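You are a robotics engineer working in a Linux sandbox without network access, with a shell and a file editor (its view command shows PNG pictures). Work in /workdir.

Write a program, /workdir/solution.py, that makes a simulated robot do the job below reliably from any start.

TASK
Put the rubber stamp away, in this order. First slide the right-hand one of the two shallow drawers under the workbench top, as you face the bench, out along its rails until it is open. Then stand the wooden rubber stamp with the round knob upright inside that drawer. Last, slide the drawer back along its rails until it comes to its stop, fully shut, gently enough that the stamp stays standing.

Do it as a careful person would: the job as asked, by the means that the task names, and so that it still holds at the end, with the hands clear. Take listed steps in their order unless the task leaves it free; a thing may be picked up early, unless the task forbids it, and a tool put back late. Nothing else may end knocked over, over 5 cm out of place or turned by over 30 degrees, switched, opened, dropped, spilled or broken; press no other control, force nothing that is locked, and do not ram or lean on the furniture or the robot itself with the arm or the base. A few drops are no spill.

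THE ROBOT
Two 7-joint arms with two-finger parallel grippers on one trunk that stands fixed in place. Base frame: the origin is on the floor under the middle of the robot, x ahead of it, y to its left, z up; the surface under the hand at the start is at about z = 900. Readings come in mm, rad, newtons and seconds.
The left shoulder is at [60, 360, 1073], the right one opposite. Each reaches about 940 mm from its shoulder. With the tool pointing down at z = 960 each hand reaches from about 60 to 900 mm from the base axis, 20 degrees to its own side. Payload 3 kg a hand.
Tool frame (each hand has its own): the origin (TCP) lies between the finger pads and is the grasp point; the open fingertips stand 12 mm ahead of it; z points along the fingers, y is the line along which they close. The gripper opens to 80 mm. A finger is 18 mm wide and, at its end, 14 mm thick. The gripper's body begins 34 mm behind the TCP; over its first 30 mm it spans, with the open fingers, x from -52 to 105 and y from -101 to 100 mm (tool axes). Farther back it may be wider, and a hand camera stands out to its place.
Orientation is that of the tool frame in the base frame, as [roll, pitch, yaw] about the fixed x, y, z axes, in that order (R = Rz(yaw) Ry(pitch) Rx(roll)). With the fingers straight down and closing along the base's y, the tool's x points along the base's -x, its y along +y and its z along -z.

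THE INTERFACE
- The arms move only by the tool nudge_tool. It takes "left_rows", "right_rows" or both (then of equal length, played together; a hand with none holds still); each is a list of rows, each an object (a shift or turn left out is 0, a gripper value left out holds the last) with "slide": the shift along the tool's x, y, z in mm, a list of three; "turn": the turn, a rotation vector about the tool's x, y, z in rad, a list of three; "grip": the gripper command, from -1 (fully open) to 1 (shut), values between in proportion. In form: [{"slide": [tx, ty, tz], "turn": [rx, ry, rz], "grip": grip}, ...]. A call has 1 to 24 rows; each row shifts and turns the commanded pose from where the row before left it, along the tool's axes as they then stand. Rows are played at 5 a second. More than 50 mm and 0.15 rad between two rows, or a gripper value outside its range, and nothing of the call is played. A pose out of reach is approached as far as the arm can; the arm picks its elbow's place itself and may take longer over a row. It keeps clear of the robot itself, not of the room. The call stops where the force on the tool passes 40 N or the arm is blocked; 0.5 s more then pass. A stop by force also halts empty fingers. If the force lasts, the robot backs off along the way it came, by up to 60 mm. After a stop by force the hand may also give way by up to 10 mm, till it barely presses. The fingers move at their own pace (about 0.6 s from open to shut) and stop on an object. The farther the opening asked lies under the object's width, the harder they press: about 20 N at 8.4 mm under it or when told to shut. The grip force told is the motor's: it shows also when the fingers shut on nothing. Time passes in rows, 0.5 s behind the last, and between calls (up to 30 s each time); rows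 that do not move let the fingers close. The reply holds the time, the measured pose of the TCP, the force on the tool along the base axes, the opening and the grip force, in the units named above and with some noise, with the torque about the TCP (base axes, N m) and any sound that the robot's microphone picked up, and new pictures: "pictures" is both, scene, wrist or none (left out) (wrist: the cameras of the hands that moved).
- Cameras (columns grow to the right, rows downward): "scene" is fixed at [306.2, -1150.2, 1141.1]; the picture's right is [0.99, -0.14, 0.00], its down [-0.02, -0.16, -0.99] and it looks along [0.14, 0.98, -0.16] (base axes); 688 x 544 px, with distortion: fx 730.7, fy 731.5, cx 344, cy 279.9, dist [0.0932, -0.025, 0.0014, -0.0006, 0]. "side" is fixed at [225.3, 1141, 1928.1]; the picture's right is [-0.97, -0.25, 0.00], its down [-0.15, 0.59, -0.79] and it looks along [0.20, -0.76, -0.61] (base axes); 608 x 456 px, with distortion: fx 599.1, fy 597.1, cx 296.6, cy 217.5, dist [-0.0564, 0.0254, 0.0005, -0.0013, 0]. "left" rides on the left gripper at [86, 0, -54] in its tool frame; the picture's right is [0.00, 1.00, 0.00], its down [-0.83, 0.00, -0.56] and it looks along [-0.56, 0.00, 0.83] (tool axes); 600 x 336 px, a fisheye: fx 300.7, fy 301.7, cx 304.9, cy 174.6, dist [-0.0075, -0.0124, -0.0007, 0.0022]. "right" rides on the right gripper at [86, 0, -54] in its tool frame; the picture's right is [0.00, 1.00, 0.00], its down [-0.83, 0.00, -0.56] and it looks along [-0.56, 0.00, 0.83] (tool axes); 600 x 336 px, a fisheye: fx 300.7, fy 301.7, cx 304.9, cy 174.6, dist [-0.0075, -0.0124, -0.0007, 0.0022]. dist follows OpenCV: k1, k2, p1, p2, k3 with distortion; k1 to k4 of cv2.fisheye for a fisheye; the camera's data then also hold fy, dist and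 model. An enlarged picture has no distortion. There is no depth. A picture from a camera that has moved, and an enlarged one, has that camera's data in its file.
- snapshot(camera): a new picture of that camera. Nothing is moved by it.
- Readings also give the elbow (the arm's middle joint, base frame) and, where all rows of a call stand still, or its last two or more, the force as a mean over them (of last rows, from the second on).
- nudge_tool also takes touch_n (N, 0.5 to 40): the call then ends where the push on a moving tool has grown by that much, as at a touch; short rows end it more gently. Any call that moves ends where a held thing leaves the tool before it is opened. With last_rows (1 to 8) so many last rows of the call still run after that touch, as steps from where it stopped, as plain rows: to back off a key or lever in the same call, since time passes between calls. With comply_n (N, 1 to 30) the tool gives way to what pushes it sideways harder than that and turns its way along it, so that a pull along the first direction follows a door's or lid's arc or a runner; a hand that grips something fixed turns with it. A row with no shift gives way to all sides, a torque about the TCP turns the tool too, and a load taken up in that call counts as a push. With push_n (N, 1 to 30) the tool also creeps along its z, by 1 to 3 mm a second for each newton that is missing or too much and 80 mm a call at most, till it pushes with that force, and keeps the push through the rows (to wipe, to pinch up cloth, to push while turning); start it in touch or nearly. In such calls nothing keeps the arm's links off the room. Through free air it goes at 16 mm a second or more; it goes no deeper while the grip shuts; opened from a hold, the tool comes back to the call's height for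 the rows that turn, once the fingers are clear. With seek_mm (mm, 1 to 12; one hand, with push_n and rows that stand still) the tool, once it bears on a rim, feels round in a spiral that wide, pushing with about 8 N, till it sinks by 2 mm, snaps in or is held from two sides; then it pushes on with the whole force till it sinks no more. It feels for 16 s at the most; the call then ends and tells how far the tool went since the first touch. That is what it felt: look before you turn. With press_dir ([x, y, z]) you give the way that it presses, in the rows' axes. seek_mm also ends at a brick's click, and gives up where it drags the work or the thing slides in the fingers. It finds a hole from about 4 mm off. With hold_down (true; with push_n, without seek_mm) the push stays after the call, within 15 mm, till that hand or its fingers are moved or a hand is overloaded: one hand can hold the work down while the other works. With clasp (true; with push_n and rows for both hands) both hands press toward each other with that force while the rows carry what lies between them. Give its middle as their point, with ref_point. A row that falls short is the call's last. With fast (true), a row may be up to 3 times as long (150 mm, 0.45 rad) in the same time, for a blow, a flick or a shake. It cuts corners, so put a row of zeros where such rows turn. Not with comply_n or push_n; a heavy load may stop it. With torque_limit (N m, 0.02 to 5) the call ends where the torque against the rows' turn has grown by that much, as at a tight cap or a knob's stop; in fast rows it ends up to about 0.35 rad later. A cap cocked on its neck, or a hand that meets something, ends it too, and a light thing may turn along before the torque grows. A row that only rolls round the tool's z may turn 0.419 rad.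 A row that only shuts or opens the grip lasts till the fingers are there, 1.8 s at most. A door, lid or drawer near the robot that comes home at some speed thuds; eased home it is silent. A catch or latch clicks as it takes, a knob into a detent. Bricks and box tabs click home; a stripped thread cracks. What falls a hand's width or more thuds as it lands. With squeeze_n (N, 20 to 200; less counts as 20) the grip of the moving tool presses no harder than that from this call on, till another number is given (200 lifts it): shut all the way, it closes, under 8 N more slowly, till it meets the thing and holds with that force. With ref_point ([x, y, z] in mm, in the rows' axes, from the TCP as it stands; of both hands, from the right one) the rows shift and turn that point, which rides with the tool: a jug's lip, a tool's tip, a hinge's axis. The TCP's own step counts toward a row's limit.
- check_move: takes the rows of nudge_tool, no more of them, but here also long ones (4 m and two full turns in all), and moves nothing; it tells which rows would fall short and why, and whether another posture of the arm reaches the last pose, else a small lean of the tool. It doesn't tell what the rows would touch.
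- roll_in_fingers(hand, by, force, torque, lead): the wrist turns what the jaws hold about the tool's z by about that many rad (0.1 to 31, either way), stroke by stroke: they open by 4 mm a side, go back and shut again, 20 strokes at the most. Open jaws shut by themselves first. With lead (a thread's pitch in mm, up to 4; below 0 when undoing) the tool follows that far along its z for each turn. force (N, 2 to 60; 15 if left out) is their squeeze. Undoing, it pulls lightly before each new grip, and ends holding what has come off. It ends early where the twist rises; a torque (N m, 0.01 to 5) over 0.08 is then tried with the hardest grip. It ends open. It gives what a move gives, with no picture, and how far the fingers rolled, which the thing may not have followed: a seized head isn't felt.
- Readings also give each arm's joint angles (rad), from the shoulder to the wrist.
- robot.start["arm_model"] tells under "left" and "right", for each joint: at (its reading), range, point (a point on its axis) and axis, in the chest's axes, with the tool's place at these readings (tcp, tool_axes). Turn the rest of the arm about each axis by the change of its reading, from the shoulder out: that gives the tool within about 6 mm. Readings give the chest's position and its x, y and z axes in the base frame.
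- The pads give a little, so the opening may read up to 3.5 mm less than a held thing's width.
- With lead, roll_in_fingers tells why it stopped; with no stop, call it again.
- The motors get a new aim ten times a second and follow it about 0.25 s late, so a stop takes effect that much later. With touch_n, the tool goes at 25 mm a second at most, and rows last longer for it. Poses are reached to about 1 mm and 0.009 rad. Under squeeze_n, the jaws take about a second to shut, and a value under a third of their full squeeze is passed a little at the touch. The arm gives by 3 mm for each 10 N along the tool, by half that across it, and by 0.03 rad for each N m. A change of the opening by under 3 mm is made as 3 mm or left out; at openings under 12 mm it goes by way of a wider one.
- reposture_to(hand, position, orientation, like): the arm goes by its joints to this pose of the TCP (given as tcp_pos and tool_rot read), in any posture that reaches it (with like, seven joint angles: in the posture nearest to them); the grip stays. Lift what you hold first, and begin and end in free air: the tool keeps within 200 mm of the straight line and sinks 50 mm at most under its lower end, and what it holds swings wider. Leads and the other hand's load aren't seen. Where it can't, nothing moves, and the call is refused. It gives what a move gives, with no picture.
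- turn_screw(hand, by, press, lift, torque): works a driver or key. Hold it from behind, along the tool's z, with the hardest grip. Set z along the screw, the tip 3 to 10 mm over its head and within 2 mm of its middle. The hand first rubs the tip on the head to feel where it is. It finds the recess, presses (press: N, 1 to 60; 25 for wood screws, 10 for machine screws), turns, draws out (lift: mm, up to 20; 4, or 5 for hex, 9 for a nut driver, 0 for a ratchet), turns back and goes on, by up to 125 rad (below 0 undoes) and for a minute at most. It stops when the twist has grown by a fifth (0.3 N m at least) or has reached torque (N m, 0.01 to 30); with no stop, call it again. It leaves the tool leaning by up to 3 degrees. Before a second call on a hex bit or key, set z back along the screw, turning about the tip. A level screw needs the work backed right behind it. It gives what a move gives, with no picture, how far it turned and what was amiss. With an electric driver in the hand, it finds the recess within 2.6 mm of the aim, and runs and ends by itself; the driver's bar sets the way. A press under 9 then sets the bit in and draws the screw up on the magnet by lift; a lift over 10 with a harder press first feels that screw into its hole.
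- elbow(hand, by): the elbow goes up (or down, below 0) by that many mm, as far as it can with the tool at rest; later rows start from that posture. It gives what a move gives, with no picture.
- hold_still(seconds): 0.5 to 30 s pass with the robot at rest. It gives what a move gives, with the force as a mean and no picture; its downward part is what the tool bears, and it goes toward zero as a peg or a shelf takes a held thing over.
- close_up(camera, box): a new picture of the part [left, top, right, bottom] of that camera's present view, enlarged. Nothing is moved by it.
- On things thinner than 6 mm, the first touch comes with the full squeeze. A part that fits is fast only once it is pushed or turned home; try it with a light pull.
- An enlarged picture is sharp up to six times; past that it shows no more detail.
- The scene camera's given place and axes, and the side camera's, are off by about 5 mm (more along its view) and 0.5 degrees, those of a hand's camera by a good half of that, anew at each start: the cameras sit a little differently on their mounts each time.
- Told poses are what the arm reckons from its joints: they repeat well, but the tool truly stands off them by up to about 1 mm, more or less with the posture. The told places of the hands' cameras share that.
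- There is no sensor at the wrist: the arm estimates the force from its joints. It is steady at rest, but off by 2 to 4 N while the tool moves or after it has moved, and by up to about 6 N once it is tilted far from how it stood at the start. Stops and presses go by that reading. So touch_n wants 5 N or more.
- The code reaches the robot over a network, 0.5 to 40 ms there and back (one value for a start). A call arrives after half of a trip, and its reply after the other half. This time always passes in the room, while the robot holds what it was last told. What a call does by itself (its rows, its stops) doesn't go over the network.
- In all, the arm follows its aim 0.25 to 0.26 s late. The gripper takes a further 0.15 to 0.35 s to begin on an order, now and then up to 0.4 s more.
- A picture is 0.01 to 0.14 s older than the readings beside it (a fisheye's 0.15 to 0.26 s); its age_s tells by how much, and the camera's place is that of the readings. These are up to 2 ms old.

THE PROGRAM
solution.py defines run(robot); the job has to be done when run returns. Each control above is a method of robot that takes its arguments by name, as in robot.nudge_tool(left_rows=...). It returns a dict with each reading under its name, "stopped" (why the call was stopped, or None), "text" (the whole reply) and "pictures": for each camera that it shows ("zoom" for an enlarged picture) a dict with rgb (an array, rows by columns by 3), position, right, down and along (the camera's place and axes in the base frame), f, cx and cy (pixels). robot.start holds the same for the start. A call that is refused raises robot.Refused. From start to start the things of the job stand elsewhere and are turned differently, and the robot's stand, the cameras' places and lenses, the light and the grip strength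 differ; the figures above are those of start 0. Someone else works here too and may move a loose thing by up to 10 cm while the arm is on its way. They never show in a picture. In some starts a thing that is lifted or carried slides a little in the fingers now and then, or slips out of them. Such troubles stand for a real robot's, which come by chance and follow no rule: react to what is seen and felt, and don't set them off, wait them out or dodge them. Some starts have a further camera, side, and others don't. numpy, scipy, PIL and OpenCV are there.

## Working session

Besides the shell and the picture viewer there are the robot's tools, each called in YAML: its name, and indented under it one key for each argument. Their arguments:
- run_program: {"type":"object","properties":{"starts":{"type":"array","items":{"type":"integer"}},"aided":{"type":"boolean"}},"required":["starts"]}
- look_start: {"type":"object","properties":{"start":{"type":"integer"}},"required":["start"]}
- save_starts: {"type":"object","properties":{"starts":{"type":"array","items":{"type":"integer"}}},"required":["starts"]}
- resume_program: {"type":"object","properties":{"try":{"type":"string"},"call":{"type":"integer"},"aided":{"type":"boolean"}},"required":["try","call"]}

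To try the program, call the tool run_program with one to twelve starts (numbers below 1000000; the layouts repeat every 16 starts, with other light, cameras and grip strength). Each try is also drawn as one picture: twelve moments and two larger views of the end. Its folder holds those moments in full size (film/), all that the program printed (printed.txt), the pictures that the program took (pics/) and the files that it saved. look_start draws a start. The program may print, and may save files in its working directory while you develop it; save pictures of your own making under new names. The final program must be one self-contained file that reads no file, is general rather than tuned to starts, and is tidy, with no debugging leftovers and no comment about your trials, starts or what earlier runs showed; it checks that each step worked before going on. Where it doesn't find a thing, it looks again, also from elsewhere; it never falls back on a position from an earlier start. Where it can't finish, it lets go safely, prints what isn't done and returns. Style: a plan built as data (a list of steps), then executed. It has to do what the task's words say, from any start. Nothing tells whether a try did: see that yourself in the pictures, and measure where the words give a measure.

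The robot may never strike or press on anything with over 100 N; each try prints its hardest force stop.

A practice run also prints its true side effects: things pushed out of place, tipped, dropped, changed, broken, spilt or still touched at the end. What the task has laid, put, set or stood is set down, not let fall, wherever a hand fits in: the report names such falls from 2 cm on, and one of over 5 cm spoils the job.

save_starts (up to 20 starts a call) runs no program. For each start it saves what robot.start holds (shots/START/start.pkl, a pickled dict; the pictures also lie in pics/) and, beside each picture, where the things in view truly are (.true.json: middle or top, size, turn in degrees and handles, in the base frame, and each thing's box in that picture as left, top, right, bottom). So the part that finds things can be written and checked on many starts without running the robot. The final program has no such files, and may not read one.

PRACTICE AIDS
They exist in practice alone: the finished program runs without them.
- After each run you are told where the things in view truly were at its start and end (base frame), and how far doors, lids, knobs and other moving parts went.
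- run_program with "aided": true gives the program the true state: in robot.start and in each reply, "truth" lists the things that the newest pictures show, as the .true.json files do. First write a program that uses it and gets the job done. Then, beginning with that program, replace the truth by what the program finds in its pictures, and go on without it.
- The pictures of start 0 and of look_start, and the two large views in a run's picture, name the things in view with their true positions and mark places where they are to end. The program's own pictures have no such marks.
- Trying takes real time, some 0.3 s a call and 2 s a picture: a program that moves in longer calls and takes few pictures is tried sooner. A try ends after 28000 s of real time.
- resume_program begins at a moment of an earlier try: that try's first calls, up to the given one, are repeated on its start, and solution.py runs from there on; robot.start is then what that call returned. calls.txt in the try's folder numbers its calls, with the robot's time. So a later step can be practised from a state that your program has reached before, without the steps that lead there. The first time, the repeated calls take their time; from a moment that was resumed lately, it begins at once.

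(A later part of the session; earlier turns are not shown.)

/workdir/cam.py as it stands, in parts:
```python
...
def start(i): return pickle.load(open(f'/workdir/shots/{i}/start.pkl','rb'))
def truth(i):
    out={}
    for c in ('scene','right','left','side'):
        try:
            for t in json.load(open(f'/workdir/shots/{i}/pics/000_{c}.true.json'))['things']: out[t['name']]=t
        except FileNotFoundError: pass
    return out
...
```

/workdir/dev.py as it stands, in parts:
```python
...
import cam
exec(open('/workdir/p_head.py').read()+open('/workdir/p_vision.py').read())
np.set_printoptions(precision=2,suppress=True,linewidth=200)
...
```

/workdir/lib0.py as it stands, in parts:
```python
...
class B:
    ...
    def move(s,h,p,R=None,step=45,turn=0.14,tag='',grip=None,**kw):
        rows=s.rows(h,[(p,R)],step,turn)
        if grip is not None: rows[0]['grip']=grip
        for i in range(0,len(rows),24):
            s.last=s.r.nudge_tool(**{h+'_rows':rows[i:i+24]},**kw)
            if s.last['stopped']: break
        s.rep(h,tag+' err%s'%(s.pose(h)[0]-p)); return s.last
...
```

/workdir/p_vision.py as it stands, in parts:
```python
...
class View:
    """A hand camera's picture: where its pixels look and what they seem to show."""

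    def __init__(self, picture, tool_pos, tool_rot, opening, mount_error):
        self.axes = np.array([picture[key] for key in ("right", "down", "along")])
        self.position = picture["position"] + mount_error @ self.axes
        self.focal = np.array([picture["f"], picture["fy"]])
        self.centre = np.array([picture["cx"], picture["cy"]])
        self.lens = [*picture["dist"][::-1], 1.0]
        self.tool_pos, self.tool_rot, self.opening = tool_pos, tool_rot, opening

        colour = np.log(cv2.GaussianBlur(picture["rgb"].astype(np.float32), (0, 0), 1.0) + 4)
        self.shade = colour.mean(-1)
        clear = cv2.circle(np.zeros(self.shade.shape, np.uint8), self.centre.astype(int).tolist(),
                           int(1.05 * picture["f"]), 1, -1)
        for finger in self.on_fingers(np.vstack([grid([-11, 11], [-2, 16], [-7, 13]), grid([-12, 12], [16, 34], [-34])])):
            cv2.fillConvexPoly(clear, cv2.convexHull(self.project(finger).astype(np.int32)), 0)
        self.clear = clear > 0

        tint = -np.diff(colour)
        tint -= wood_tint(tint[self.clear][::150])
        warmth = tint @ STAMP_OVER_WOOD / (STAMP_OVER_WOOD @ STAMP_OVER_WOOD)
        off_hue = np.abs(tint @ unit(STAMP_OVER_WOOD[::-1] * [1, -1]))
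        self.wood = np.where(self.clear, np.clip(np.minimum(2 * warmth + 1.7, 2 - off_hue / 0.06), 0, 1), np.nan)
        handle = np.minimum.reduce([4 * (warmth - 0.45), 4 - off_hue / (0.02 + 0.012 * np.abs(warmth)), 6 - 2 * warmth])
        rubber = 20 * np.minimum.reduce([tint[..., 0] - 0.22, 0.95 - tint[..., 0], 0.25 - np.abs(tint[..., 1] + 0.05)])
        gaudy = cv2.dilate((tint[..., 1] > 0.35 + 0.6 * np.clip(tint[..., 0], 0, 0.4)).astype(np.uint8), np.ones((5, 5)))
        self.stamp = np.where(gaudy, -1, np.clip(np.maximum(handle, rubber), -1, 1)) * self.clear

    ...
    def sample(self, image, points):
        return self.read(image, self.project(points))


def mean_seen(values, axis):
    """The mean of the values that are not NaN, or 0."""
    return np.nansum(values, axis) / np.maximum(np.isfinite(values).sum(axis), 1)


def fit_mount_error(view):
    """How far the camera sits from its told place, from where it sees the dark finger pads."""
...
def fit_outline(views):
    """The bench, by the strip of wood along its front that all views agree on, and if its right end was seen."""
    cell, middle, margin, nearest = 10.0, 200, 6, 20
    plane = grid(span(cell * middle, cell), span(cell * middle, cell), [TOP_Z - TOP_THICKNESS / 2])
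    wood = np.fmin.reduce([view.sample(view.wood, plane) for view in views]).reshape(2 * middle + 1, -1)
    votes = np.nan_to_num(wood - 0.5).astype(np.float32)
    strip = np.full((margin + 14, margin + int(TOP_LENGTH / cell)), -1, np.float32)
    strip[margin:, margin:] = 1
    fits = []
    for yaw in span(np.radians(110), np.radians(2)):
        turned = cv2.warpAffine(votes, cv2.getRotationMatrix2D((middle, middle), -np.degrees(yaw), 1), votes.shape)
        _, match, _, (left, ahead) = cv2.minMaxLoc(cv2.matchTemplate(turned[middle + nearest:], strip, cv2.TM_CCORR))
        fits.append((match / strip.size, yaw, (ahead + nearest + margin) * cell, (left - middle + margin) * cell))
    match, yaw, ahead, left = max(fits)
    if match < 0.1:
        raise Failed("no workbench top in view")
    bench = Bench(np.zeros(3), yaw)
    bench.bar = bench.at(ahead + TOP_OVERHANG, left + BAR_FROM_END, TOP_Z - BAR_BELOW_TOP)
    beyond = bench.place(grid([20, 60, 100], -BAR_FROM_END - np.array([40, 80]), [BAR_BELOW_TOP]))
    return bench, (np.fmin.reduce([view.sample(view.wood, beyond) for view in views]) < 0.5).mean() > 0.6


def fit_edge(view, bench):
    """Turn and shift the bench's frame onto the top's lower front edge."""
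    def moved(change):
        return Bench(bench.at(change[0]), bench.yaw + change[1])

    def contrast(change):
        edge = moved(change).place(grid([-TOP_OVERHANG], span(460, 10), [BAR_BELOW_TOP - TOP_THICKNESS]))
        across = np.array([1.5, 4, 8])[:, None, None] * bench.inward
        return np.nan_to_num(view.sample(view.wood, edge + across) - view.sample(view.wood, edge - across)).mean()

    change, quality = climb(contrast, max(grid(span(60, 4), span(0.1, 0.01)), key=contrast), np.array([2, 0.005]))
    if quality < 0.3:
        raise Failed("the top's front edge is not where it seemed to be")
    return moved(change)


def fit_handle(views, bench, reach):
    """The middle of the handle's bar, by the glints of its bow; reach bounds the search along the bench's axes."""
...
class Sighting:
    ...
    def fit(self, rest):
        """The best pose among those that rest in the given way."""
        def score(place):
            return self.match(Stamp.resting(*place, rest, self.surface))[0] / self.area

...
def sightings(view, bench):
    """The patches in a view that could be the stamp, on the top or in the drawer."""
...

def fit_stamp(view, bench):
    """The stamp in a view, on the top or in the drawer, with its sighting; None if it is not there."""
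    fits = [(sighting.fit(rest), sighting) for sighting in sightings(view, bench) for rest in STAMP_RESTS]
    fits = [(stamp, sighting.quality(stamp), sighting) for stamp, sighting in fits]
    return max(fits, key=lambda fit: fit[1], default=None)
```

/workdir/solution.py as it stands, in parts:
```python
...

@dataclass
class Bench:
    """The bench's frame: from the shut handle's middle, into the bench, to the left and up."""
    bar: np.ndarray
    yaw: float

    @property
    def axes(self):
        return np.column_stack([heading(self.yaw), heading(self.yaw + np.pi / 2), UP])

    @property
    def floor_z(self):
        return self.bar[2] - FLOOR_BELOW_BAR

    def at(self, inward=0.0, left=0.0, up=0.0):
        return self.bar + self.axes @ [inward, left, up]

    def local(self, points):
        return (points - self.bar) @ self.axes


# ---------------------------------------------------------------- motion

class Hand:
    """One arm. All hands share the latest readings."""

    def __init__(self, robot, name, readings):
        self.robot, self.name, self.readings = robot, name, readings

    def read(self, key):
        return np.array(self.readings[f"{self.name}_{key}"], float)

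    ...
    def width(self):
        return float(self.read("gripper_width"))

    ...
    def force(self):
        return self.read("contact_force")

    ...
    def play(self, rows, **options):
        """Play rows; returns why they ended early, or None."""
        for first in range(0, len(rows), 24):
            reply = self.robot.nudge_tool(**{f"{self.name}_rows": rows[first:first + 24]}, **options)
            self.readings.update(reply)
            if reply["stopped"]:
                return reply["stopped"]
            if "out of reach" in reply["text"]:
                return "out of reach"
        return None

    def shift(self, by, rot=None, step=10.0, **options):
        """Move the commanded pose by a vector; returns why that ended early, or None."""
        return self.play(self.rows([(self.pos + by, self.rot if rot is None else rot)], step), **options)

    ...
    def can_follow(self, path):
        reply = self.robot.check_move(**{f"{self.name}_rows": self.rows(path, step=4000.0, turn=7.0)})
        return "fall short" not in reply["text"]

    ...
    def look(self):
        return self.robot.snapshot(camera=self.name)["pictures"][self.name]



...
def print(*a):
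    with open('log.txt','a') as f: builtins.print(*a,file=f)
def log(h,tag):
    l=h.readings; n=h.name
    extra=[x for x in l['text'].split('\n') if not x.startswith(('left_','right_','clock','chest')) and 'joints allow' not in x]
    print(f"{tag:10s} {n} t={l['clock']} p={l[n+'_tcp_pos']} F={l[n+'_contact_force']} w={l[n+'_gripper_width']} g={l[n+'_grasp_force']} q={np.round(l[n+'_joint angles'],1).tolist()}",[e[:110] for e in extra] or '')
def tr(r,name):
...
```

View /workdir/v/a.jpg

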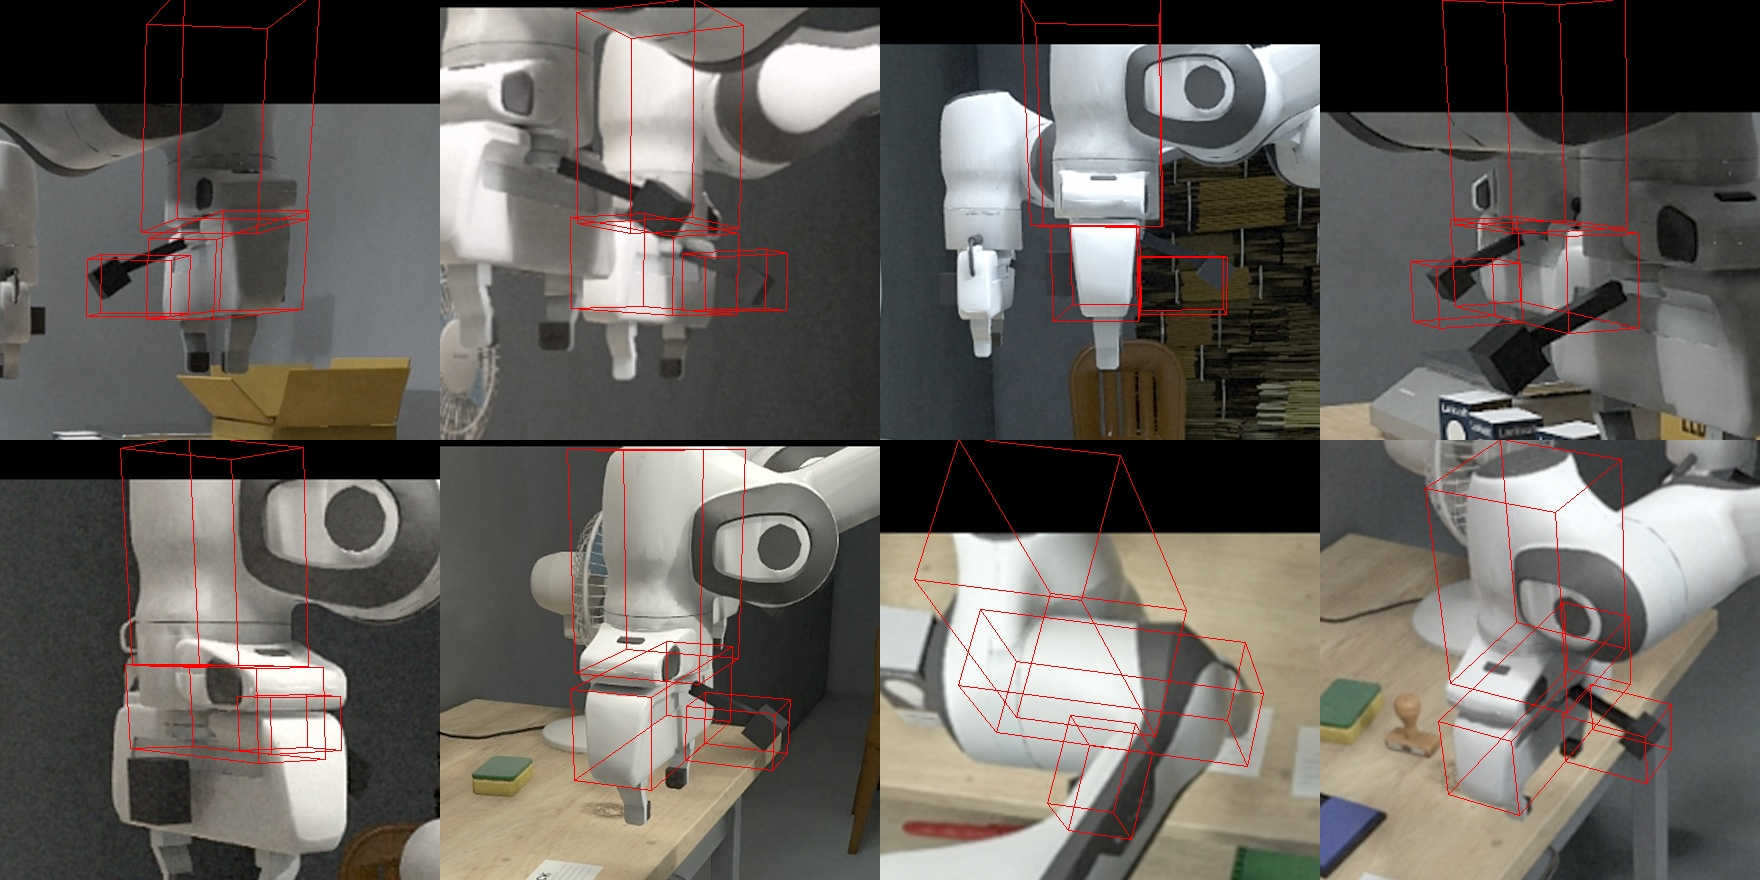

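```bash
cd /workdir && cat > p_head.py <<'E'
"""Put the rubber stamp away in the right-hand drawer of the workbench.

The hand cameras find the bench, the handle and the stamp; touch finds the drawer's stops and its floor.
PLAN, at the end of the file, lists the steps. Lengths are mm, angles rad, forces N; positions are in the
robot's base frame.
"""
from dataclasses import dataclass, replace
from itertools import product
from typing import Callable

import cv2
import numpy as np
from scipy.ndimage import map_coordinates
from scipy.optimize import minimize
from scipy.spatial.transform import Rotation

UP = np.array([0.0, 0.0, 1.0])

# The robot.
SHOULDER = {"left": np.array([60.0, 360.0, 1073.0]), "right": np.array([60.0, -360.0, 1073.0])}
PARK = {"left": np.array([330.0, 420.0, 1200.0]), "right": np.array([330.0, -420.0, 1200.0])}
STAND_FRONT, STAND_HALF_WIDTH = 160.0, 490.0
WRIST_OVER_TOOL = [1.0, 0.3, -0.1, 2.2, -1.7, 0.7, -2.3]
ELBOW_UP = [0.5, 0.0, 0.2, 1.9, 0.0, 1.25, 0.7]
WRIST_ROLL_MIDDLE = {"left": -0.785, "right": 0.785}
GIVE_PER_NEWTON = 0.15

# The hand, in its tool frame.
FULL_OPENING, FINGERTIP, PAD_MIDDLE = 80.0, 12.7, 2.5
CAMERA, CAMERA_AIM = np.array([86.0, 0.0, -54.0]), 0.42
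PAD_OUTLINE = np.array([[9, 9.5, 9.4], [9, -0.8, 9.3], [-7.8, 0.7, 11.4],
                        [-8, 0.5, -5.6], [-8.4, 8.7, -5.6], [9, 9.7, -4.6]])
HAND_BOXES = [((-30, 30), (-101, 101), (-105, -36)), ((-52, 105), (-26, 26), (-85, -42)),
              ((-48, 48), (-85, 85), (-150, -105)), ((-48, 48), (-48, 48), (-275, -150))]
WRIST_BEHIND, WRIST_ASIDE, WRIST_RADIUS = 212.0, 88.0, 58.0

# The bench, measured from the middle of the shut drawer's handle bar.
TOP_Z, TOP_LENGTH, TOP_DEPTH, TOP_THICKNESS, TOP_OVERHANG = 900.0, 1880.0, 600.0, 36.0, 16.0
BAR_BELOW_TOP, BAR_FROM_END, BAR_RADIUS = 102.0, 518.0, 6.0
HALF_BOW = [(0, 8), (0, 20), (1, 32), (3, 44), (7, 54), (15, 61), (40, 56), (40, 72)]
FRONT_OUTER, FRONT_INNER, RIM_ABOVE_BAR, FLOOR_BELOW_BAR = 40.0, 58.0, 60.0, 51.0
DRAWER_HALF_WIDTH, DRAWER_INNER_HALF_WIDTH = 422.0, 390.0
AJAR, LEAST_OPEN, LONGEST_PULL = 110.0, 200.0, 480.0
DIP = 0.84

# The stamp, measured from the middle of its sole; its handle as (height, radius).
BLOCK = (31.0, 16.0, 19.0)
NECK = [(18, 8), (37.5, 6.7)]
KNOB = [(37.5, 6.7), (55, 13.3), (62.5, 15), (69, 13.6), (74, 9.5), (77, 4)]
KNOB_HEIGHT, KNOB_WIDTH = 62.0, 30.0

# Colours as log(red / green) and log(green / blue); the stamp's is counted from the bench's wood.
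GREY, WOOD, STAMP_OVER_WOOD = np.array([-0.04, 0.02]), np.array([0.13, 0.26]), np.array([0.16, 0.19])


class Failed(Exception):
    """A step did not do what it should."""


def require(condition, otherwise):
    if not condition:
        raise Failed(otherwise)


# ---------------------------------------------------------------- geometry

def unit(v):
    return v / np.linalg.norm(v, axis=-1, keepdims=True)


def distance(a, b):
    return np.linalg.norm(a - b)


def wrap(angle):
    return (angle + np.pi) % (2 * np.pi) - np.pi


def heading(yaw):
    return np.array([np.cos(yaw), np.sin(yaw), 0.0])


def bearing(v):
    return np.arctan2(v[1], v[0])


def grid(*ranges):
    return np.stack(np.meshgrid(*ranges, indexing="ij"), -1).reshape(-1, len(ranges)).astype(float)


def span(reach, step):
    return np.arange(-reach, reach + step / 2, step)


def climb(score, start, steps):
    """The nearest maximum of score and its value; steps give the scale of each unknown."""
    simplex = np.vstack([np.zeros(len(steps)), np.eye(len(steps))])
    found = minimize(lambda x: -score(start + x * steps), simplex[0], method="Nelder-Mead",
                     options={"initial_simplex": simplex, "xatol": 0.05, "fatol": 1e-3})
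    return start + found.x * steps, -found.fun


@dataclass
class Pose:
    """A hand with level jaws: the fingers point down and lean toward yaw; the camera rides behind them."""
    pos: np.ndarray
    yaw: float
    lean: float = 0.0

    @property
    def rot(self):
        z = np.sin(self.lean) * heading(self.yaw) - np.cos(self.lean) * UP
        y = heading(self.yaw + np.pi / 2)
        return np.column_stack([np.cross(y, z), y, z])

    def back(self, by):
        return replace(self, pos=self.pos - by * self.rot[:, 2])

    def at_height(self, z):
        return replace(self, pos=np.append(self.pos[:2], z))


def between(poses, step=np.inf, turn=0.5):
    """The way through poses, without the first, cut into pieces no longer than step and turn."""
    way = []
    for a, b in zip(poses, poses[1:]):
        count = max(distance(a.pos, b.pos) / step, abs(b.yaw - a.yaw) / turn, abs(b.lean - a.lean) / turn, 1)
        way += [Pose(a.pos + part * (b.pos - a.pos), a.yaw + part * (b.yaw - a.yaw), a.lean + part * (b.lean - a.lean))
                for part in np.linspace(0, 1, int(np.ceil(count)) + 1)[1:]]
    return way


@dataclass
class Bench:
    """The bench's frame: from the shut handle's middle, into the bench, to the left and up."""
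    bar: np.ndarray
    yaw: float
    slid: float = 0.0

    @property
    def axes(self):
        return np.column_stack([heading(self.yaw), heading(self.yaw + np.pi / 2), UP])

    @property
    def inward(self):
        return heading(self.yaw)

    @property
    def top_z(self):
        return self.bar[2] + BAR_BELOW_TOP

    @property
    def floor_z(self):
        return self.bar[2] - FLOOR_BELOW_BAR

    def at(self, inward=0.0, left=0.0, up=0.0):
        return self.place(np.array([inward, left, up]))

    def place(self, points):
        return self.bar + points @ self.axes.T

    def local(self, points):
        return (points - self.bar) @ self.axes

    def on_top(self, point):
        inward, left, _ = self.local(point)
        return (point[2] > self.top_z and -TOP_OVERHANG - 20 < inward < TOP_DEPTH - 100
                and 0 < left + BAR_FROM_END < TOP_LENGTH)

    def in_drawer(self, point):
        inward, left, _ = self.local(point)
        return (point[2] < self.top_z and FRONT_INNER < inward + self.slid < TOP_DEPTH
                and abs(left) < DRAWER_INNER_HALF_WIDTH)

    def clearance(self, points):
        """How far the nearest of points is from the top, and from the drawer's walls and floor."""
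        inward, left, up = self.local(points).T
        top = np.maximum(-TOP_OVERHANG - inward, np.abs(up - BAR_BELOW_TOP + TOP_THICKNESS / 2) - TOP_THICKNESS / 2)
        inside = np.minimum.reduce([inward + self.slid - FRONT_INNER, DRAWER_INNER_HALF_WIDTH - np.abs(left),
                                    up + FLOOR_BELOW_BAR])
        return np.minimum(top, np.maximum(inside, up - RIM_ABOVE_BAR)).min()

    def free_travel(self):
        """How far the drawer can come out before its front nears the robot's stand."""
        for slid in np.arange(0, LONGEST_PULL, 2):
            x, y, _ = self.place(grid([FRONT_OUTER - slid - 8], span(DRAWER_HALF_WIDTH, 2), [0])).T
            if ((x < STAND_FRONT) & (np.abs(y) < STAND_HALF_WIDTH)).any():
                break
        return slid


def rings(profile):
    return np.array([radius * heading(angle) + height * UP
                     for height, radius in profile for angle in np.arange(16) * np.pi / 8])


BLOCK_CORNERS = grid([-1, 1], [-1, 1], [0, 1]) * BLOCK
STAMP_PARTS = [BLOCK_CORNERS * [0.95, 0.86, 0.76] + 3.5 * UP, rings(NECK), rings(KNOB)]
STAMP_RESTS = [Rotation.from_euler(axis, angle).as_matrix() for axis, angle in (("x", 0), ("x", 1.59), ("y", 1.92))]


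@dataclass
class Stamp:
    """The stamp's pose: the middle of its knob, and its axes."""
    knob: np.ndarray
    rot: np.ndarray

    @classmethod
    def resting(cls, x, y, yaw, rest, surface):
        rot = Rotation.from_euler("z", yaw).as_matrix() @ rest
        return cls(np.array([x, y, surface - cls(np.zeros(3), rot).lowest]), rot)

    def place(self, points):
        return self.knob + (points - KNOB_HEIGHT * UP) @ self.rot.T

    def carried(self, start, end):
        """Where the stamp is after the hand that holds it has gone from start to end."""
        turn = end.rot @ start.rot.T
        return Stamp(end.pos + turn @ (self.knob - start.pos), turn @ self.rot)

    @property
    def outline(self):
        return self.place(np.vstack(STAMP_PARTS))

    @property
    def lowest(self):
        return min(self.place(BLOCK_CORNERS)[:, 2].min(), self.knob[2] - KNOB_WIDTH / 2)

    @property
    def upright(self):
        return self.rot[2, 2] > np.cos(0.35)
E
python - <<'E'
s=open('/workdir/p_vision.py').read()
s=s.replace("(tint[..., 1] > 0.35 + 0.6 * np.clip(tint[..., 0], 0, 0.4)).astype(np.uint8), np.ones((5, 5)))",
 "cv2.erode(np.uint8(tint[..., 1] > 0.38 + 0.7 * np.clip(tint[..., 0], 0, 0.4)), np.ones((3, 3))),\n                           np.ones((7, 7)))")
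s=s.replace('''    if match < 0.1:
        raise Failed("no workbench top in view")
''','''    require(match > 0.1, "no workbench top is in view")
''').replace('''    if quality < 0.3:
        raise Failed("the top's front edge is not where it seemed to be")
''','''    require(quality > 0.3, "the top's front edge is not where it seemed to be")
''')
s=s[:s.index("def fit_stamp")]+'''@dataclass
class Find:
    """A pose of the stamp and the sighting that it rests on."""
    stamp: Stamp
    sighting: Sighting

    @property
    def quality(self):
        return self.sighting.quality(self.stamp)


def fit_stamp(view, bench):
    """The stamp as a view shows it, resting on the top or in the drawer; None if it is not there."""
    finds = [Find(sighting.fit(rest), sighting) for sighting in sightings(view, bench) for rest in STAMP_RESTS]
    return max((find for find in finds if find.quality > 0.45), key=lambda find: find.quality, default=None)


def fit_propped(near, far):
    """Free a resting pose from its surface where two views agree on a better one, as on top of a flat thing."""
    def moved(change):
        return Stamp(near.stamp.knob + change[:3], Rotation.from_rotvec(change[3:]).as_matrix() @ near.stamp.rot)

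    def agreement(change):
        return near.sighting.quality(moved(change)) + far.sighting.quality(moved(change))

    toward_camera = np.append(unit(near.sighting.view.position - near.stamp.knob), np.zeros(3))
    change, agreed = max((climb(agreement, toward_camera * by, np.array([4, 4, 4, 0.15, 0.15, 0.15]))
                          for by in (0, 15, 35)), key=lambda fit: fit[1])
    return Find(moved(change), near.sighting) if agreed > near.quality + far.quality + 0.1 else near
'''
open('/workdir/p_vision.py','w').write(s)
E
cat > p_motion.py <<'E'


# ---------------------------------------------------------------- motion

class Hand:
    """One arm with its gripper and camera. Both hands share the latest readings."""

    def __init__(self, robot, name, readings):
        self.robot, self.name, self.readings = robot, name, readings
        self.mount_error = None
        self.pose = Pose(self.pos, bearing(self.rot[:, 1]) - np.pi / 2)
        self.parked = False

    def read(self, key):
        return np.array(self.readings[f"{self.name}_{key}"], float)

    @property
    def pos(self):
        return self.read("tcp_pos")

    @property
    def rot(self):
        return Rotation.from_euler("xyz", self.read("tool_rot")).as_matrix()

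    @property
    def force(self):
        return self.read("contact_force")

    def holds(self, width):
        return self.read("grasp_force") > 8 and abs(self.read("gripper_width") - width) < 0.3 * width

    def azimuth(self, point):
        return bearing(point - SHOULDER[self.name])

    def unwound(self, yaw, point):
        """The turn of yaw that lies within the range of the wrist's roll."""
        middle = self.azimuth(point) + WRIST_ROLL_MIDDLE[self.name]
        return middle + wrap(yaw - middle)

    def rows(self, path, step, turn=0.14):
        """Rows that lead in straight lines through the (position, axes) pairs of path."""
        pos, rot, rows = self.pos, self.rot, []
        for goal, goal_rot in path:
            twist = Rotation.from_matrix(rot.T @ goal_rot).as_rotvec()
            count = int(np.ceil(max(distance(goal, pos) / step, np.linalg.norm(twist) / turn, 1)))
            for _ in range(count):
                rows.append({"slide": (rot.T @ (goal - pos) / count).tolist(), "turn": (twist / count).tolist()})
                rot = rot @ Rotation.from_rotvec(twist / count).as_matrix()
            pos = goal
        return rows

    def play(self, rows, **options):
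        """Play rows; returns why they ended early, or None."""
        self.parked = False
        for first in range(0, len(rows), 24):
            reply = self.robot.nudge_tool(**{f"{self.name}_rows": rows[first:first + 24]}, **options)
            self.readings.update(reply)
            require("out of reach" not in reply["text"], f"the {self.name} hand cannot reach that far")
            if reply["stopped"]:
                return reply["stopped"]
        return None

    def shift(self, by, step=10.0, **options):
        """Move the commanded pose by a vector; returns why that ended early, or None."""
        return self.play(self.rows([(self.pos + by, self.rot)], step), **options)

    def feel(self, by, touch_n=7.0):
        """Creep by a vector; True if the tool met something on the way."""
        return self.shift(by, step=4.0, touch_n=touch_n) is not None

    def follow(self, path, step=45.0, **options):
        """Go through the (position, axes) pairs of path in free air."""
        why = self.play(self.rows(path, step), **options)
        if not why and distance(self.pos, path[-1][0]) > 2.5:
            why = self.play(self.rows(path[-1:], step), **options)
        require(not why, f"the {self.name} hand {why}")

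    def path(self, poses):
        return [(pose.pos, pose.rot) for pose in between([replace(self.pose, pos=self.pos), *poses])]

    def travel(self, poses, **options):
        path, self.pose = self.path(poses), poses[-1]
        self.follow(path, **options)

    def can_follow(self, path):
        try:
            reply = self.robot.check_move(**{f"{self.name}_rows": self.rows(path, step=4000.0, turn=7.0)})
        except self.robot.Refused:
            return False
        return "fall short" not in reply["text"]

    def reposture(self, pos, rot, like):
        orientation = Rotation.from_matrix(rot).as_euler("xyz").tolist()
        self.parked = False
        self.readings.update(
            self.robot.reposture_to(hand=self.name, position=pos.tolist(), orientation=orientation, like=like))
        require(not self.readings["stopped"] and distance(self.pos, pos) < 15, f"the {self.name} arm is stuck")

    def set_jaws(self, opening):
        self.play([{"grip": 1 - 2 * opening / FULL_OPENING}, {}, {}])

    def view(self, picture):
        """A picture just taken by this hand; the first that shows the open pads well calibrates the camera."""
        taken = (picture, self.pos, self.rot, float(self.read("gripper_width")))
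        if self.mount_error is None and taken[-1] > FULL_OPENING - 3:
            self.mount_error = fit_mount_error(View(*taken, np.zeros(3)))
        return View(*taken, np.zeros(3) if self.mount_error is None else self.mount_error)

    def look(self):
        self.readings.update(self.robot.hold_still(seconds=0.6))
        return self.view(self.robot.snapshot(camera=self.name)["pictures"][self.name])


# ---------------------------------------------------------------- planning a move of the stamp

def box_surface(box):
    points = grid(*(np.linspace(low, high, int((high - low) / 12) + 2) for low, high in box))
    return points[(np.isclose(points, np.array(box)[:, 0]) | np.isclose(points, np.array(box)[:, 1])).any(1)]


HAND_POINTS = np.vstack([box_surface(box) for box in HAND_BOXES])
WRIST_POINTS = WRIST_RADIUS * unit(box_surface([(-24, 24)] * 3))


def has_room(bench, hand, poses, margin=7.0):
    """Whether the hand's body and wrist keep clear of the bench and the drawer in all these poses."""
    for pose in poses:
        rot = pose.rot
        wrist = pose.pos - WRIST_BEHIND * rot[:, 2]
        to_elbow = SHOULDER[hand.name] + 150 * UP - wrist
        wrist += WRIST_ASIDE * unit(to_elbow - rot[:, 2] * (to_elbow @ rot[:, 2]))
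        if bench.clearance(np.vstack([pose.pos + HAND_POINTS @ rot.T, wrist + WRIST_POINTS])) < margin:
            return False
    return True


@dataclass
class Move:
    """One pick and place: the way in to the grasp, and the way from there to where the stamp is set down."""
    hand: Hand
    stamp: Stamp
    approach: list
    carry: list

    @property
    def grasp(self):
        return self.carry[0]

    @property
    def outcome(self):
        return self.stamp.carried(self.grasp, self.carry[-1])


def grasps(hand, stamp, bench):
    """Ways to take the knob, each with its cost; a lying stamp is taken across its length."""
    azimuth = hand.azimuth(stamp.knob)
    reach = np.linalg.norm((stamp.knob - SHOULDER[hand.name])[:2])
    easy_lean = np.interp(reach + 0.5 * (bench.top_z + KNOB_HEIGHT - stamp.knob[2]), [640, 760, 870], [0, 0.35, 0.73])
    if stamp.upright:
        yaws, leans = [bench.yaw, *(azimuth + span(1.5, 0.5))], [easy_lean, *span(0.5, 0.25), 0.73]
    else:
        yaws, leans = bearing(stamp.rot[:, 2]) + np.array([0, np.pi]), [-0.7, -0.55, *span(0.4, 0.2)]
    for yaw, lean in product(yaws, leans):
        pose = Pose(stamp.knob, hand.unwound(yaw, stamp.knob), lean).back(0 if stamp.upright else PAD_MIDDLE + 1.5)
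        off = pose.yaw - azimuth
        yield reach / 300 + np.hypot(lean * np.cos(off) - easy_lean, lean * np.sin(off)) + 0.3 * abs(off), pose


def placements(hand, stamp, grasp, bench, spots, stand):
    """Hand poses that put the held stamp on one of the spots, stood up or as it is, the easiest first."""
    tilt = np.arctan2(stamp.rot[:, 2] @ heading(grasp.yaw), stamp.rot[2, 2])
    lean = grasp.lean + tilt - np.sign(tilt) * min(abs(tilt), 0.15) if stand else grasp.lean
    options = []
    for rank, spot in enumerate(spots):
        azimuth = hand.azimuth(spot)
        for yaw in (azimuth, *(bench.yaw + np.arange(8) * np.pi / 4)):
            pose = Pose(spot, hand.unwound(yaw, spot), lean)
            pose = pose.at_height(2 * spot[2] - stamp.carried(grasp, pose).lowest)
            if spot[2] > bench.floor_z + 50 and abs(lean) > 0.8 and pose.rot[:, 2] @ bench.inward < 0.4:
                continue
            outstretched = max(0, pose.rot[:, 2] @ heading(azimuth) - 0.3)
            options.append((0.1 * rank + 0.3 * abs(pose.yaw - azimuth) + 3 * outstretched, pose))
    return [pose for _, pose in sorted(options, key=lambda option: option[0]) if has_room(bench, hand, [pose])]


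def carry_between(hand, stamp, grasp, place, bench):
    """The lowest way from grasp to place on which the hand and the stamp have room, or None."""
    for surface, slant in product((bench.floor_z, bench.top_z), (0, 1)):
        height = surface + KNOB_HEIGHT + 45
        if height < max(grasp.pos[2], place.pos[2]) + 30:
            continue
        lifted = grasp.back(slant * (height - grasp.pos[2]) / np.cos(grasp.lean)).at_height(height)
        carry = [grasp, lifted, place.at_height(height), place]
        way = between(carry, step=25, turn=0.2)
        block = np.vstack([stamp.carried(grasp, pose).place(BLOCK_CORNERS) for pose in way])
        if bench.clearance(block + 12 * UP) > 6 and has_room(bench, hand, way):
            return carry
    return None


def plan_move(hands, stamp, bench, goals):
    """The easiest move that fits and is in reach, toward the first of the (spots, stand) goals that has one."""
    options = sorted(((cost, hand, pose) for hand in hands for cost, pose in grasps(hand, stamp, bench)),
                     key=lambda option: option[0])
    approaches = {}
    for spots, stand in goals:
        for index, (_, hand, grasp) in enumerate(options):
            if index not in approaches:
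                inward, left, _ = bench.local(grasp.back(110).pos)
                way = [replace(grasp, pos=bench.at(min(inward, -120), left, 330)), grasp.back(110), grasp]
                fits = has_room(bench, hand, between(way, step=25)[::-1]) and hand.can_follow(hand.path(way))
                approaches[index] = way if fits else None
            if approaches[index] is None:
                continue
            for place in placements(hand, stamp, grasp, bench, spots, stand)[:8]:
                carry = carry_between(hand, stamp, grasp, place, bench)
                if carry and hand.can_follow(hand.path(approaches[index] + carry[1:])):
                    return Move(hand, stamp, approaches[index][:-1], carry)
    raise Failed("the stamp is where no hand can take it")
E
cat > p_job.py <<'E'


# ---------------------------------------------------------------- the job

class Job:
    """The steps of the job and what they have found out so far."""

    def __init__(self, robot):
        readings = dict(robot.start)
        self.hands = [Hand(robot, name, readings) for name in SHOULDER]
        self.bench_views = [hand.view(robot.start["pictures"][hand.name]) for hand in self.hands]
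        self.bench = None
        self.puller = None
        self.at_handle = False
        self.handle_view = None
        self.grip_depth = -PAD_MIDDLE
        self.rest_force = np.zeros(3)
        self.last_spot = None
        self.top_view = None
        self.find = None
        self.move = None

    # Getting about

    def by_nearness(self, point):
        return sorted(self.hands, key=lambda hand: distance(SHOULDER[hand.name], point))

    def bar_rot(self, dip):
        """Tool axes at the handle: the jaws close across the bar, the fingers dip below the horizontal."""
        z = np.cos(dip) * self.bench.inward - np.sin(dip) * UP
        x = self.bench.axes[:, 1] * (1 if self.puller.name == "right" else -1)
        return np.column_stack([x, np.cross(z, x), z])

    def rise(self, hand):
        """Take an empty hand out of the drawer or off the top, and straighten its arm in free air."""
        bench = self.bench
        if self.at_handle and hand is self.puller:
            ajar = hand.pos - hand.rot[:, 2] * (35 if bench.slid > AJAR - 20 else 80)
            above = np.append((ajar + 15 * bench.inward)[:2], bench.bar[2] + 135)
            clear = bench.at(-170, 0, 270)
            hand.follow([(ajar, hand.rot), (above, hand.rot if bench.slid > AJAR - 20 else self.bar_rot(0.3)),
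                         (clear, self.bar_rot(DIP))])
        else:
            inward, left, up = bench.local(hand.pos)
            if up > 190 and abs(hand.pose.lean) < 0.5 and abs(hand.pose.yaw - hand.azimuth(hand.pos)) < 1.5:
                return
            now = replace(hand.pose, pos=hand.pos)
            out = now.at_height(max(now.pos[2], bench.top_z + 130))
            if not has_room(bench, hand, between([now, out], step=25), margin=3) and abs(now.lean) < 1:
                out = now.back((out.pos[2] - now.pos[2]) / np.cos(now.lean))
            clear = bench.at(np.clip(inward, -190, -150), left, 300)
            hand.follow([(out.pos, hand.rot), (clear, hand.rot)])
        hand.pose = Pose(clear, bench.yaw)
        hand.reposture(clear, hand.pose.rot, ELBOW_UP)
        self.at_handle = False
        hand.set_jaws(FULL_OPENING)

    def park(self, hand):
        if not hand.parked:
            if self.bench:
                self.rise(hand)
            hand.travel([Pose(PARK[hand.name], 0.0)])
            hand.parked = True

    def park_hands(self):
        for hand in self.hands:
            self.park(hand)

    def make_way(self, hand):
        self.park(self.hands[1 - self.hands.index(hand)])

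    def look_from(self, pose):
        """A view from pose by the nearer hand that reaches it, or None."""
        for hand in self.by_nearness(pose.pos):
            self.make_way(hand)
            self.rise(hand)
            way = [pose.at_height(max(pose.pos[2], self.bench.top_z + 200)), pose]
            if hand.can_follow(hand.path(way)):
                hand.travel(way)
                return hand.look()
        return None

    def let_go(self):
        """Set down what a hand still holds and open the jaws."""
        for hand in self.hands:
            if self.at_handle and hand is self.puller:
                hand.set_jaws(32)
            elif not hand.parked:
                if hand.holds(KNOB_WIDTH):
                    hand.feel(-UP * (hand.pos[2] - self.bench.floor_z))
                hand.set_jaws(FULL_OPENING)

    # The bench and its drawer

    def find_bench(self):
        """Fit the bench to the views from the parked hands, then to views of its right end till it settles."""
        self.park_hands()
        turn = (len(self.bench_views) % 3 - 2) * 0.7 if self.bench_views[2:] else 0.0
        for hand in self.hands:
            hand.travel([Pose(PARK[hand.name], turn * np.sign(-SHOULDER[hand.name][1]))])
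            self.bench_views.append(hand.look())
        self.bench, _ = fit_outline(self.bench_views)
        for inward, left in ((-190, -200), (-220, -380), (-260, 0)):
            view = self.look_from(Pose(self.bench.at(inward, left, 370), self.bench.yaw))
            self.bench_views += [view] if view else []
            before = self.bench
            self.bench, end_seen = fit_outline(self.bench_views)
            if end_seen and distance(before.bar, self.bench.bar) < 60 and abs(before.yaw - self.bench.yaw) < 0.1:
                return
        raise Failed("the bench's right end is not in view")

    def find_handle(self):
        """Look at the top's edge and the handle under it from near by."""
        for inward, left, up in ((-110, 0, 175), (-150, -90, 200), (-150, 90, 200)):
            view = self.look_from(Pose(self.bench.at(inward, left, up), self.bench.yaw, 0.4))
            if view:
                bench = fit_edge(view, self.bench)
                bench.bar, quality = fit_handle([view], bench, (10, 200, 0))
                if quality > 0.5:
                    self.bench, self.handle_view = bench, view
                    self.puller = self.by_nearness(bench.at(-200))[0]
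                    return
        raise Failed("no handle is in view under the top")

    def turn_to_handle(self):
        """Bring the pulling arm into the posture in which its wrist stays above the drawer."""
        if not self.at_handle:
            self.make_way(self.puller)
            self.rise(self.puller)
            self.puller.travel([Pose(self.bench.at(-170, 0, 300), self.bench.yaw)])
            self.puller.set_jaws(32)
            self.puller.reposture(self.bench.at(-170, 0, 270), self.bar_rot(DIP), WRIST_OVER_TOOL)
            self.at_handle = True

    def touch_bar(self, touch_n=7.0):
        """Feel for the bar with shut fingertips; returns how far inward of its shut place it is."""
        hand = self.puller
        hand.follow([(self.bench.at(-42), self.bar_rot(0))], step=15)
        hand.set_jaws(0)
        require(hand.feel(self.bench.inward * 42, touch_n), "the fingertips did not meet the handle")
        inward = self.bench.local(hand.pos)[0] + FINGERTIP + BAR_RADIUS
        hand.shift(self.bench.inward * -12)
        return inward

    def measure_handle(self):
        """A level look gives the bar's height, a touch its depth."""
        self.turn_to_handle()
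        self.puller.follow([(self.bench.at(-90), self.bar_rot(0))])
        bar, quality = fit_handle([self.handle_view, self.puller.look()], self.bench, (16, 12, 24))
        require(quality > 0.5, "the handle is not where it seemed to be")
        if abs(bar[2] - self.bench.bar[2]) < 8:
            bar[2] = self.bench.bar[2]
        self.bench.bar = bar
        self.bench.bar = self.bench.at(self.touch_bar())

    def take_bar(self, dip, depth=-PAD_MIDDLE):
        """Grip the bar where the drawer now stands, with the tool's origin depth beyond the bar's middle."""
        hand, rot = self.puller, self.bar_rot(dip)
        grip = self.bench.at(-self.bench.slid) + depth * rot[:, 2]
        hand.set_jaws(32)
        if distance(hand.pos, grip) > 100:
            hand.follow([(grip + 135 * UP - 10 * self.bench.inward, rot), (grip - 35 * rot[:, 2], rot)])
        hand.follow([(grip, rot)], step=5, touch_n=10)
        self.rest_force, self.grip_depth = hand.force, depth * np.cos(dip)
        hand.set_jaws(0)
        require(hand.holds(2 * BAR_RADIUS), "the fingers missed the handle")

    def slide(self, to, step, **options):
        """Slide the held drawer till it is out by that much, giving way sideways; True if it came to a stop."""
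        hand, bench = self.puller, self.bench
        legs = int(np.ceil(abs(to - bench.slid) / 90))
        for leg in [(bench.slid - to) / max(legs, 1)] * legs:
            side = hand.force - self.rest_force
            side -= bench.inward * (side @ bench.inward)
            stopped = hand.shift(bench.inward * leg + GIVE_PER_NEWTON * side * (np.abs(side) > 3), step, **options)
            bench.slid = max(self.grip_depth - bench.local(hand.pos)[0], 0)
            require(hand.holds(2 * BAR_RADIUS), "the handle slipped out of the fingers")
            if stopped:
                return True
        return False

    def ease_off_catch(self):
        self.bench.slid = 0.0
        self.puller.set_jaws(32)
        self.puller.follow([(self.bench.at(-30), self.bar_rot(0))], step=15)
        self.take_bar(0, depth=1.0)
        require(not self.slide(24, step=2) and not self.slide(AJAR, step=12), "the drawer does not come out")
        self.bench.slid -= 2.0

    def pull_open(self):
        """Pull with the hand dipped, to the rails' end or as far as the robot's own stand leaves room."""
        self.take_bar(DIP)
        stop = -np.inf
        while self.slide(self.bench.free_travel(), step=5, touch_n=12) and self.bench.slid > stop + 4:
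            stop = self.bench.slid
            self.slide(stop - 6, step=3)
        self.slide(self.bench.slid - 2, step=3)
        require(self.bench.slid > LEAST_OPEN, "the drawer does not open far enough")
        self.puller.set_jaws(32)
        self.rise(self.puller)

    def push_in(self):
        self.turn_to_handle()
        self.take_bar(DIP)
        require(not self.slide(AJAR, step=12), "the drawer is blocked")

    def ease_home(self):
        self.take_bar(0)
        require(not self.slide(26, step=8), "the drawer is blocked")
        for _ in range(3):
            if self.slide(-12, step=2, touch_n=15) and self.bench.slid < 6:
                break
        self.puller.set_jaws(32)

    def check_shut(self):
        """The bar has to be where it was at first; if it is not, press the drawer home and feel again."""
        self.bench.slid = 0.0
        if self.touch_bar() < -1.2:
            self.touch_bar(touch_n=28)
            require(self.touch_bar() > -1.2, "the drawer is not fully shut")

    # The stamp

    def look_at(self, spot):
        """A view of a spot on the top from the front, or of one in the drawer from above."""
        pose, height = (Pose(spot, self.bench.yaw, 0.35), 260) if spot[2] > self.bench.bar[2] else \
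            (Pose(spot, self.bench.yaw, -0.1), 330)
        sight = replace(pose, lean=pose.lean + CAMERA_AIM).rot[:, 2]
        return self.look_from(replace(pose, pos=spot + sight * height / sight[2] - pose.rot @ CAMERA))

    def find_stamp(self):
        """Look where the stamp was last, then all over the top and the drawer, till it shows clearly."""
        bench = self.bench
        spots = [*bench.place(grid([60, 200], [0, 280, -280], [BAR_BELOW_TOP])),
                 *bench.place(grid([-90, 150 - bench.slid], [0, 230, -230], [-FLOOR_BELOW_BAR]))]
        if self.last_spot is not None:
            spots.sort(key=lambda spot: np.linalg.norm((spot - self.last_spot)[:2]))
            spots.insert(0, self.last_spot)
        finds = []
        for spot in spots:
            view = self.look_at(spot)
            find = view and fit_stamp(view, bench)
            if view and self.top_view is None:
                self.top_view = view
            finds += [find] if find else []
            if find and find.quality > 0.72 - 0.08 * (len(finds) - 1):
                break
        require(finds, "the stamp is nowhere in view")
        self.find = max(finds, key=lambda find: find.quality)
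        self.last_spot = np.append(self.find.stamp.knob[:2], self.find.sighting.surface)

    def goals(self, stamp):
        """Where to put the stamp: upright in the drawer, else upright on the top, else lying where there is room."""
        bench = self.bench
        lefts = [np.clip(bench.local(stamp.knob)[1], -150, 150), 0, -100, 100, -200, 200]
        drawer = bench.place(grid([-130, -100, -180, -80], lefts[:4], [-FLOOR_BELOW_BAR]))
        drawer = [spot for spot in drawer if bench.in_drawer(spot - 50 * bench.inward)]
        patch = grid(span(40, 10), span(50, 10), [0]) @ bench.axes.T
        top = [spot for spot in bench.place(grid([45], lefts, [BAR_BELOW_TOP]))
               if (self.top_view.sample(self.top_view.wood, spot + patch) > 0.5).mean() > 0.9]
        roomy = [bench.at((FRONT_INNER - bench.slid - TOP_OVERHANG) / 2, left, -FLOOR_BELOW_BAR) for left in lefts[:2]]
        return [(drawer, True), (top, True), (roomy if bench.slid > 330 else top, False)]

    def pick_up(self):
        """Close in on the knob, looking again on the way since it may have been moved."""
        self.move, closer = None, 0
        for _ in range(6):
            stamp = self.find.stamp
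            if self.move is None or distance(stamp.knob, self.move.stamp.knob) > 20 \
                    or stamp.rot[:, 2] @ self.move.stamp.rot[:, 2] < np.cos(0.2):
                for hand in self.hands:
                    self.rise(hand)
                self.make_way(self.by_nearness(stamp.knob)[0])
                self.move, closer = plan_move(self.hands, stamp, self.bench, self.goals(stamp)), 0
                self.make_way(self.move.hand)
                self.move.hand.travel(self.move.approach)
            hand = self.move.hand
            grasp = replace(self.move.grasp, pos=self.move.grasp.pos + stamp.knob - self.move.stamp.knob)
            if closer == 2:
                break
            if closer:
                hand.travel([grasp.back(60)], step=20)
            find = fit_stamp(hand.look(), self.bench)
            require(find, "the stamp is no longer where it was")
            self.find, closer = fit_propped(find, self.find), closer + 1
        else:
            raise Failed("the stamp does not stay in one place")
        hand.travel([grasp.back(40)], step=20)
        hand.feel(grasp.pos - hand.pos, touch_n=8)
        require(distance(hand.pos, grasp.pos) < 5, "something is in the way of the hand")
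        view = hand.look()
        require(mean_seen(view.sample(view.stamp, stamp.knob + 0.15 * WRIST_POINTS), 0) > 0.3,
                "the knob is not between the fingers")
        hand.set_jaws(0)
        require(hand.holds(KNOB_WIDTH), "the fingers missed the knob")
        self.move.carry[1] = replace(self.move.carry[1], pos=self.move.carry[1].pos + grasp.pos - self.move.grasp.pos)

    def set_down(self):
        """Carry the stamp, lower it till it touches, and let go."""
        hand, (_, lifted, over, place) = self.move.hand, self.move.carry
        try:
            hand.travel([lifted], step=12)
            hand.travel([over], step=25)
            hand.travel([place.at_height(place.pos[2] + 25)], step=20)
            touched = hand.feel(-40 * UP, touch_n=6)
            require(hand.holds(KNOB_WIDTH), "the stamp slipped out of the fingers")
        finally:
            self.last_spot = np.append(hand.pos[:2], self.bench.floor_z)
            if self.bench.on_top(hand.pos):
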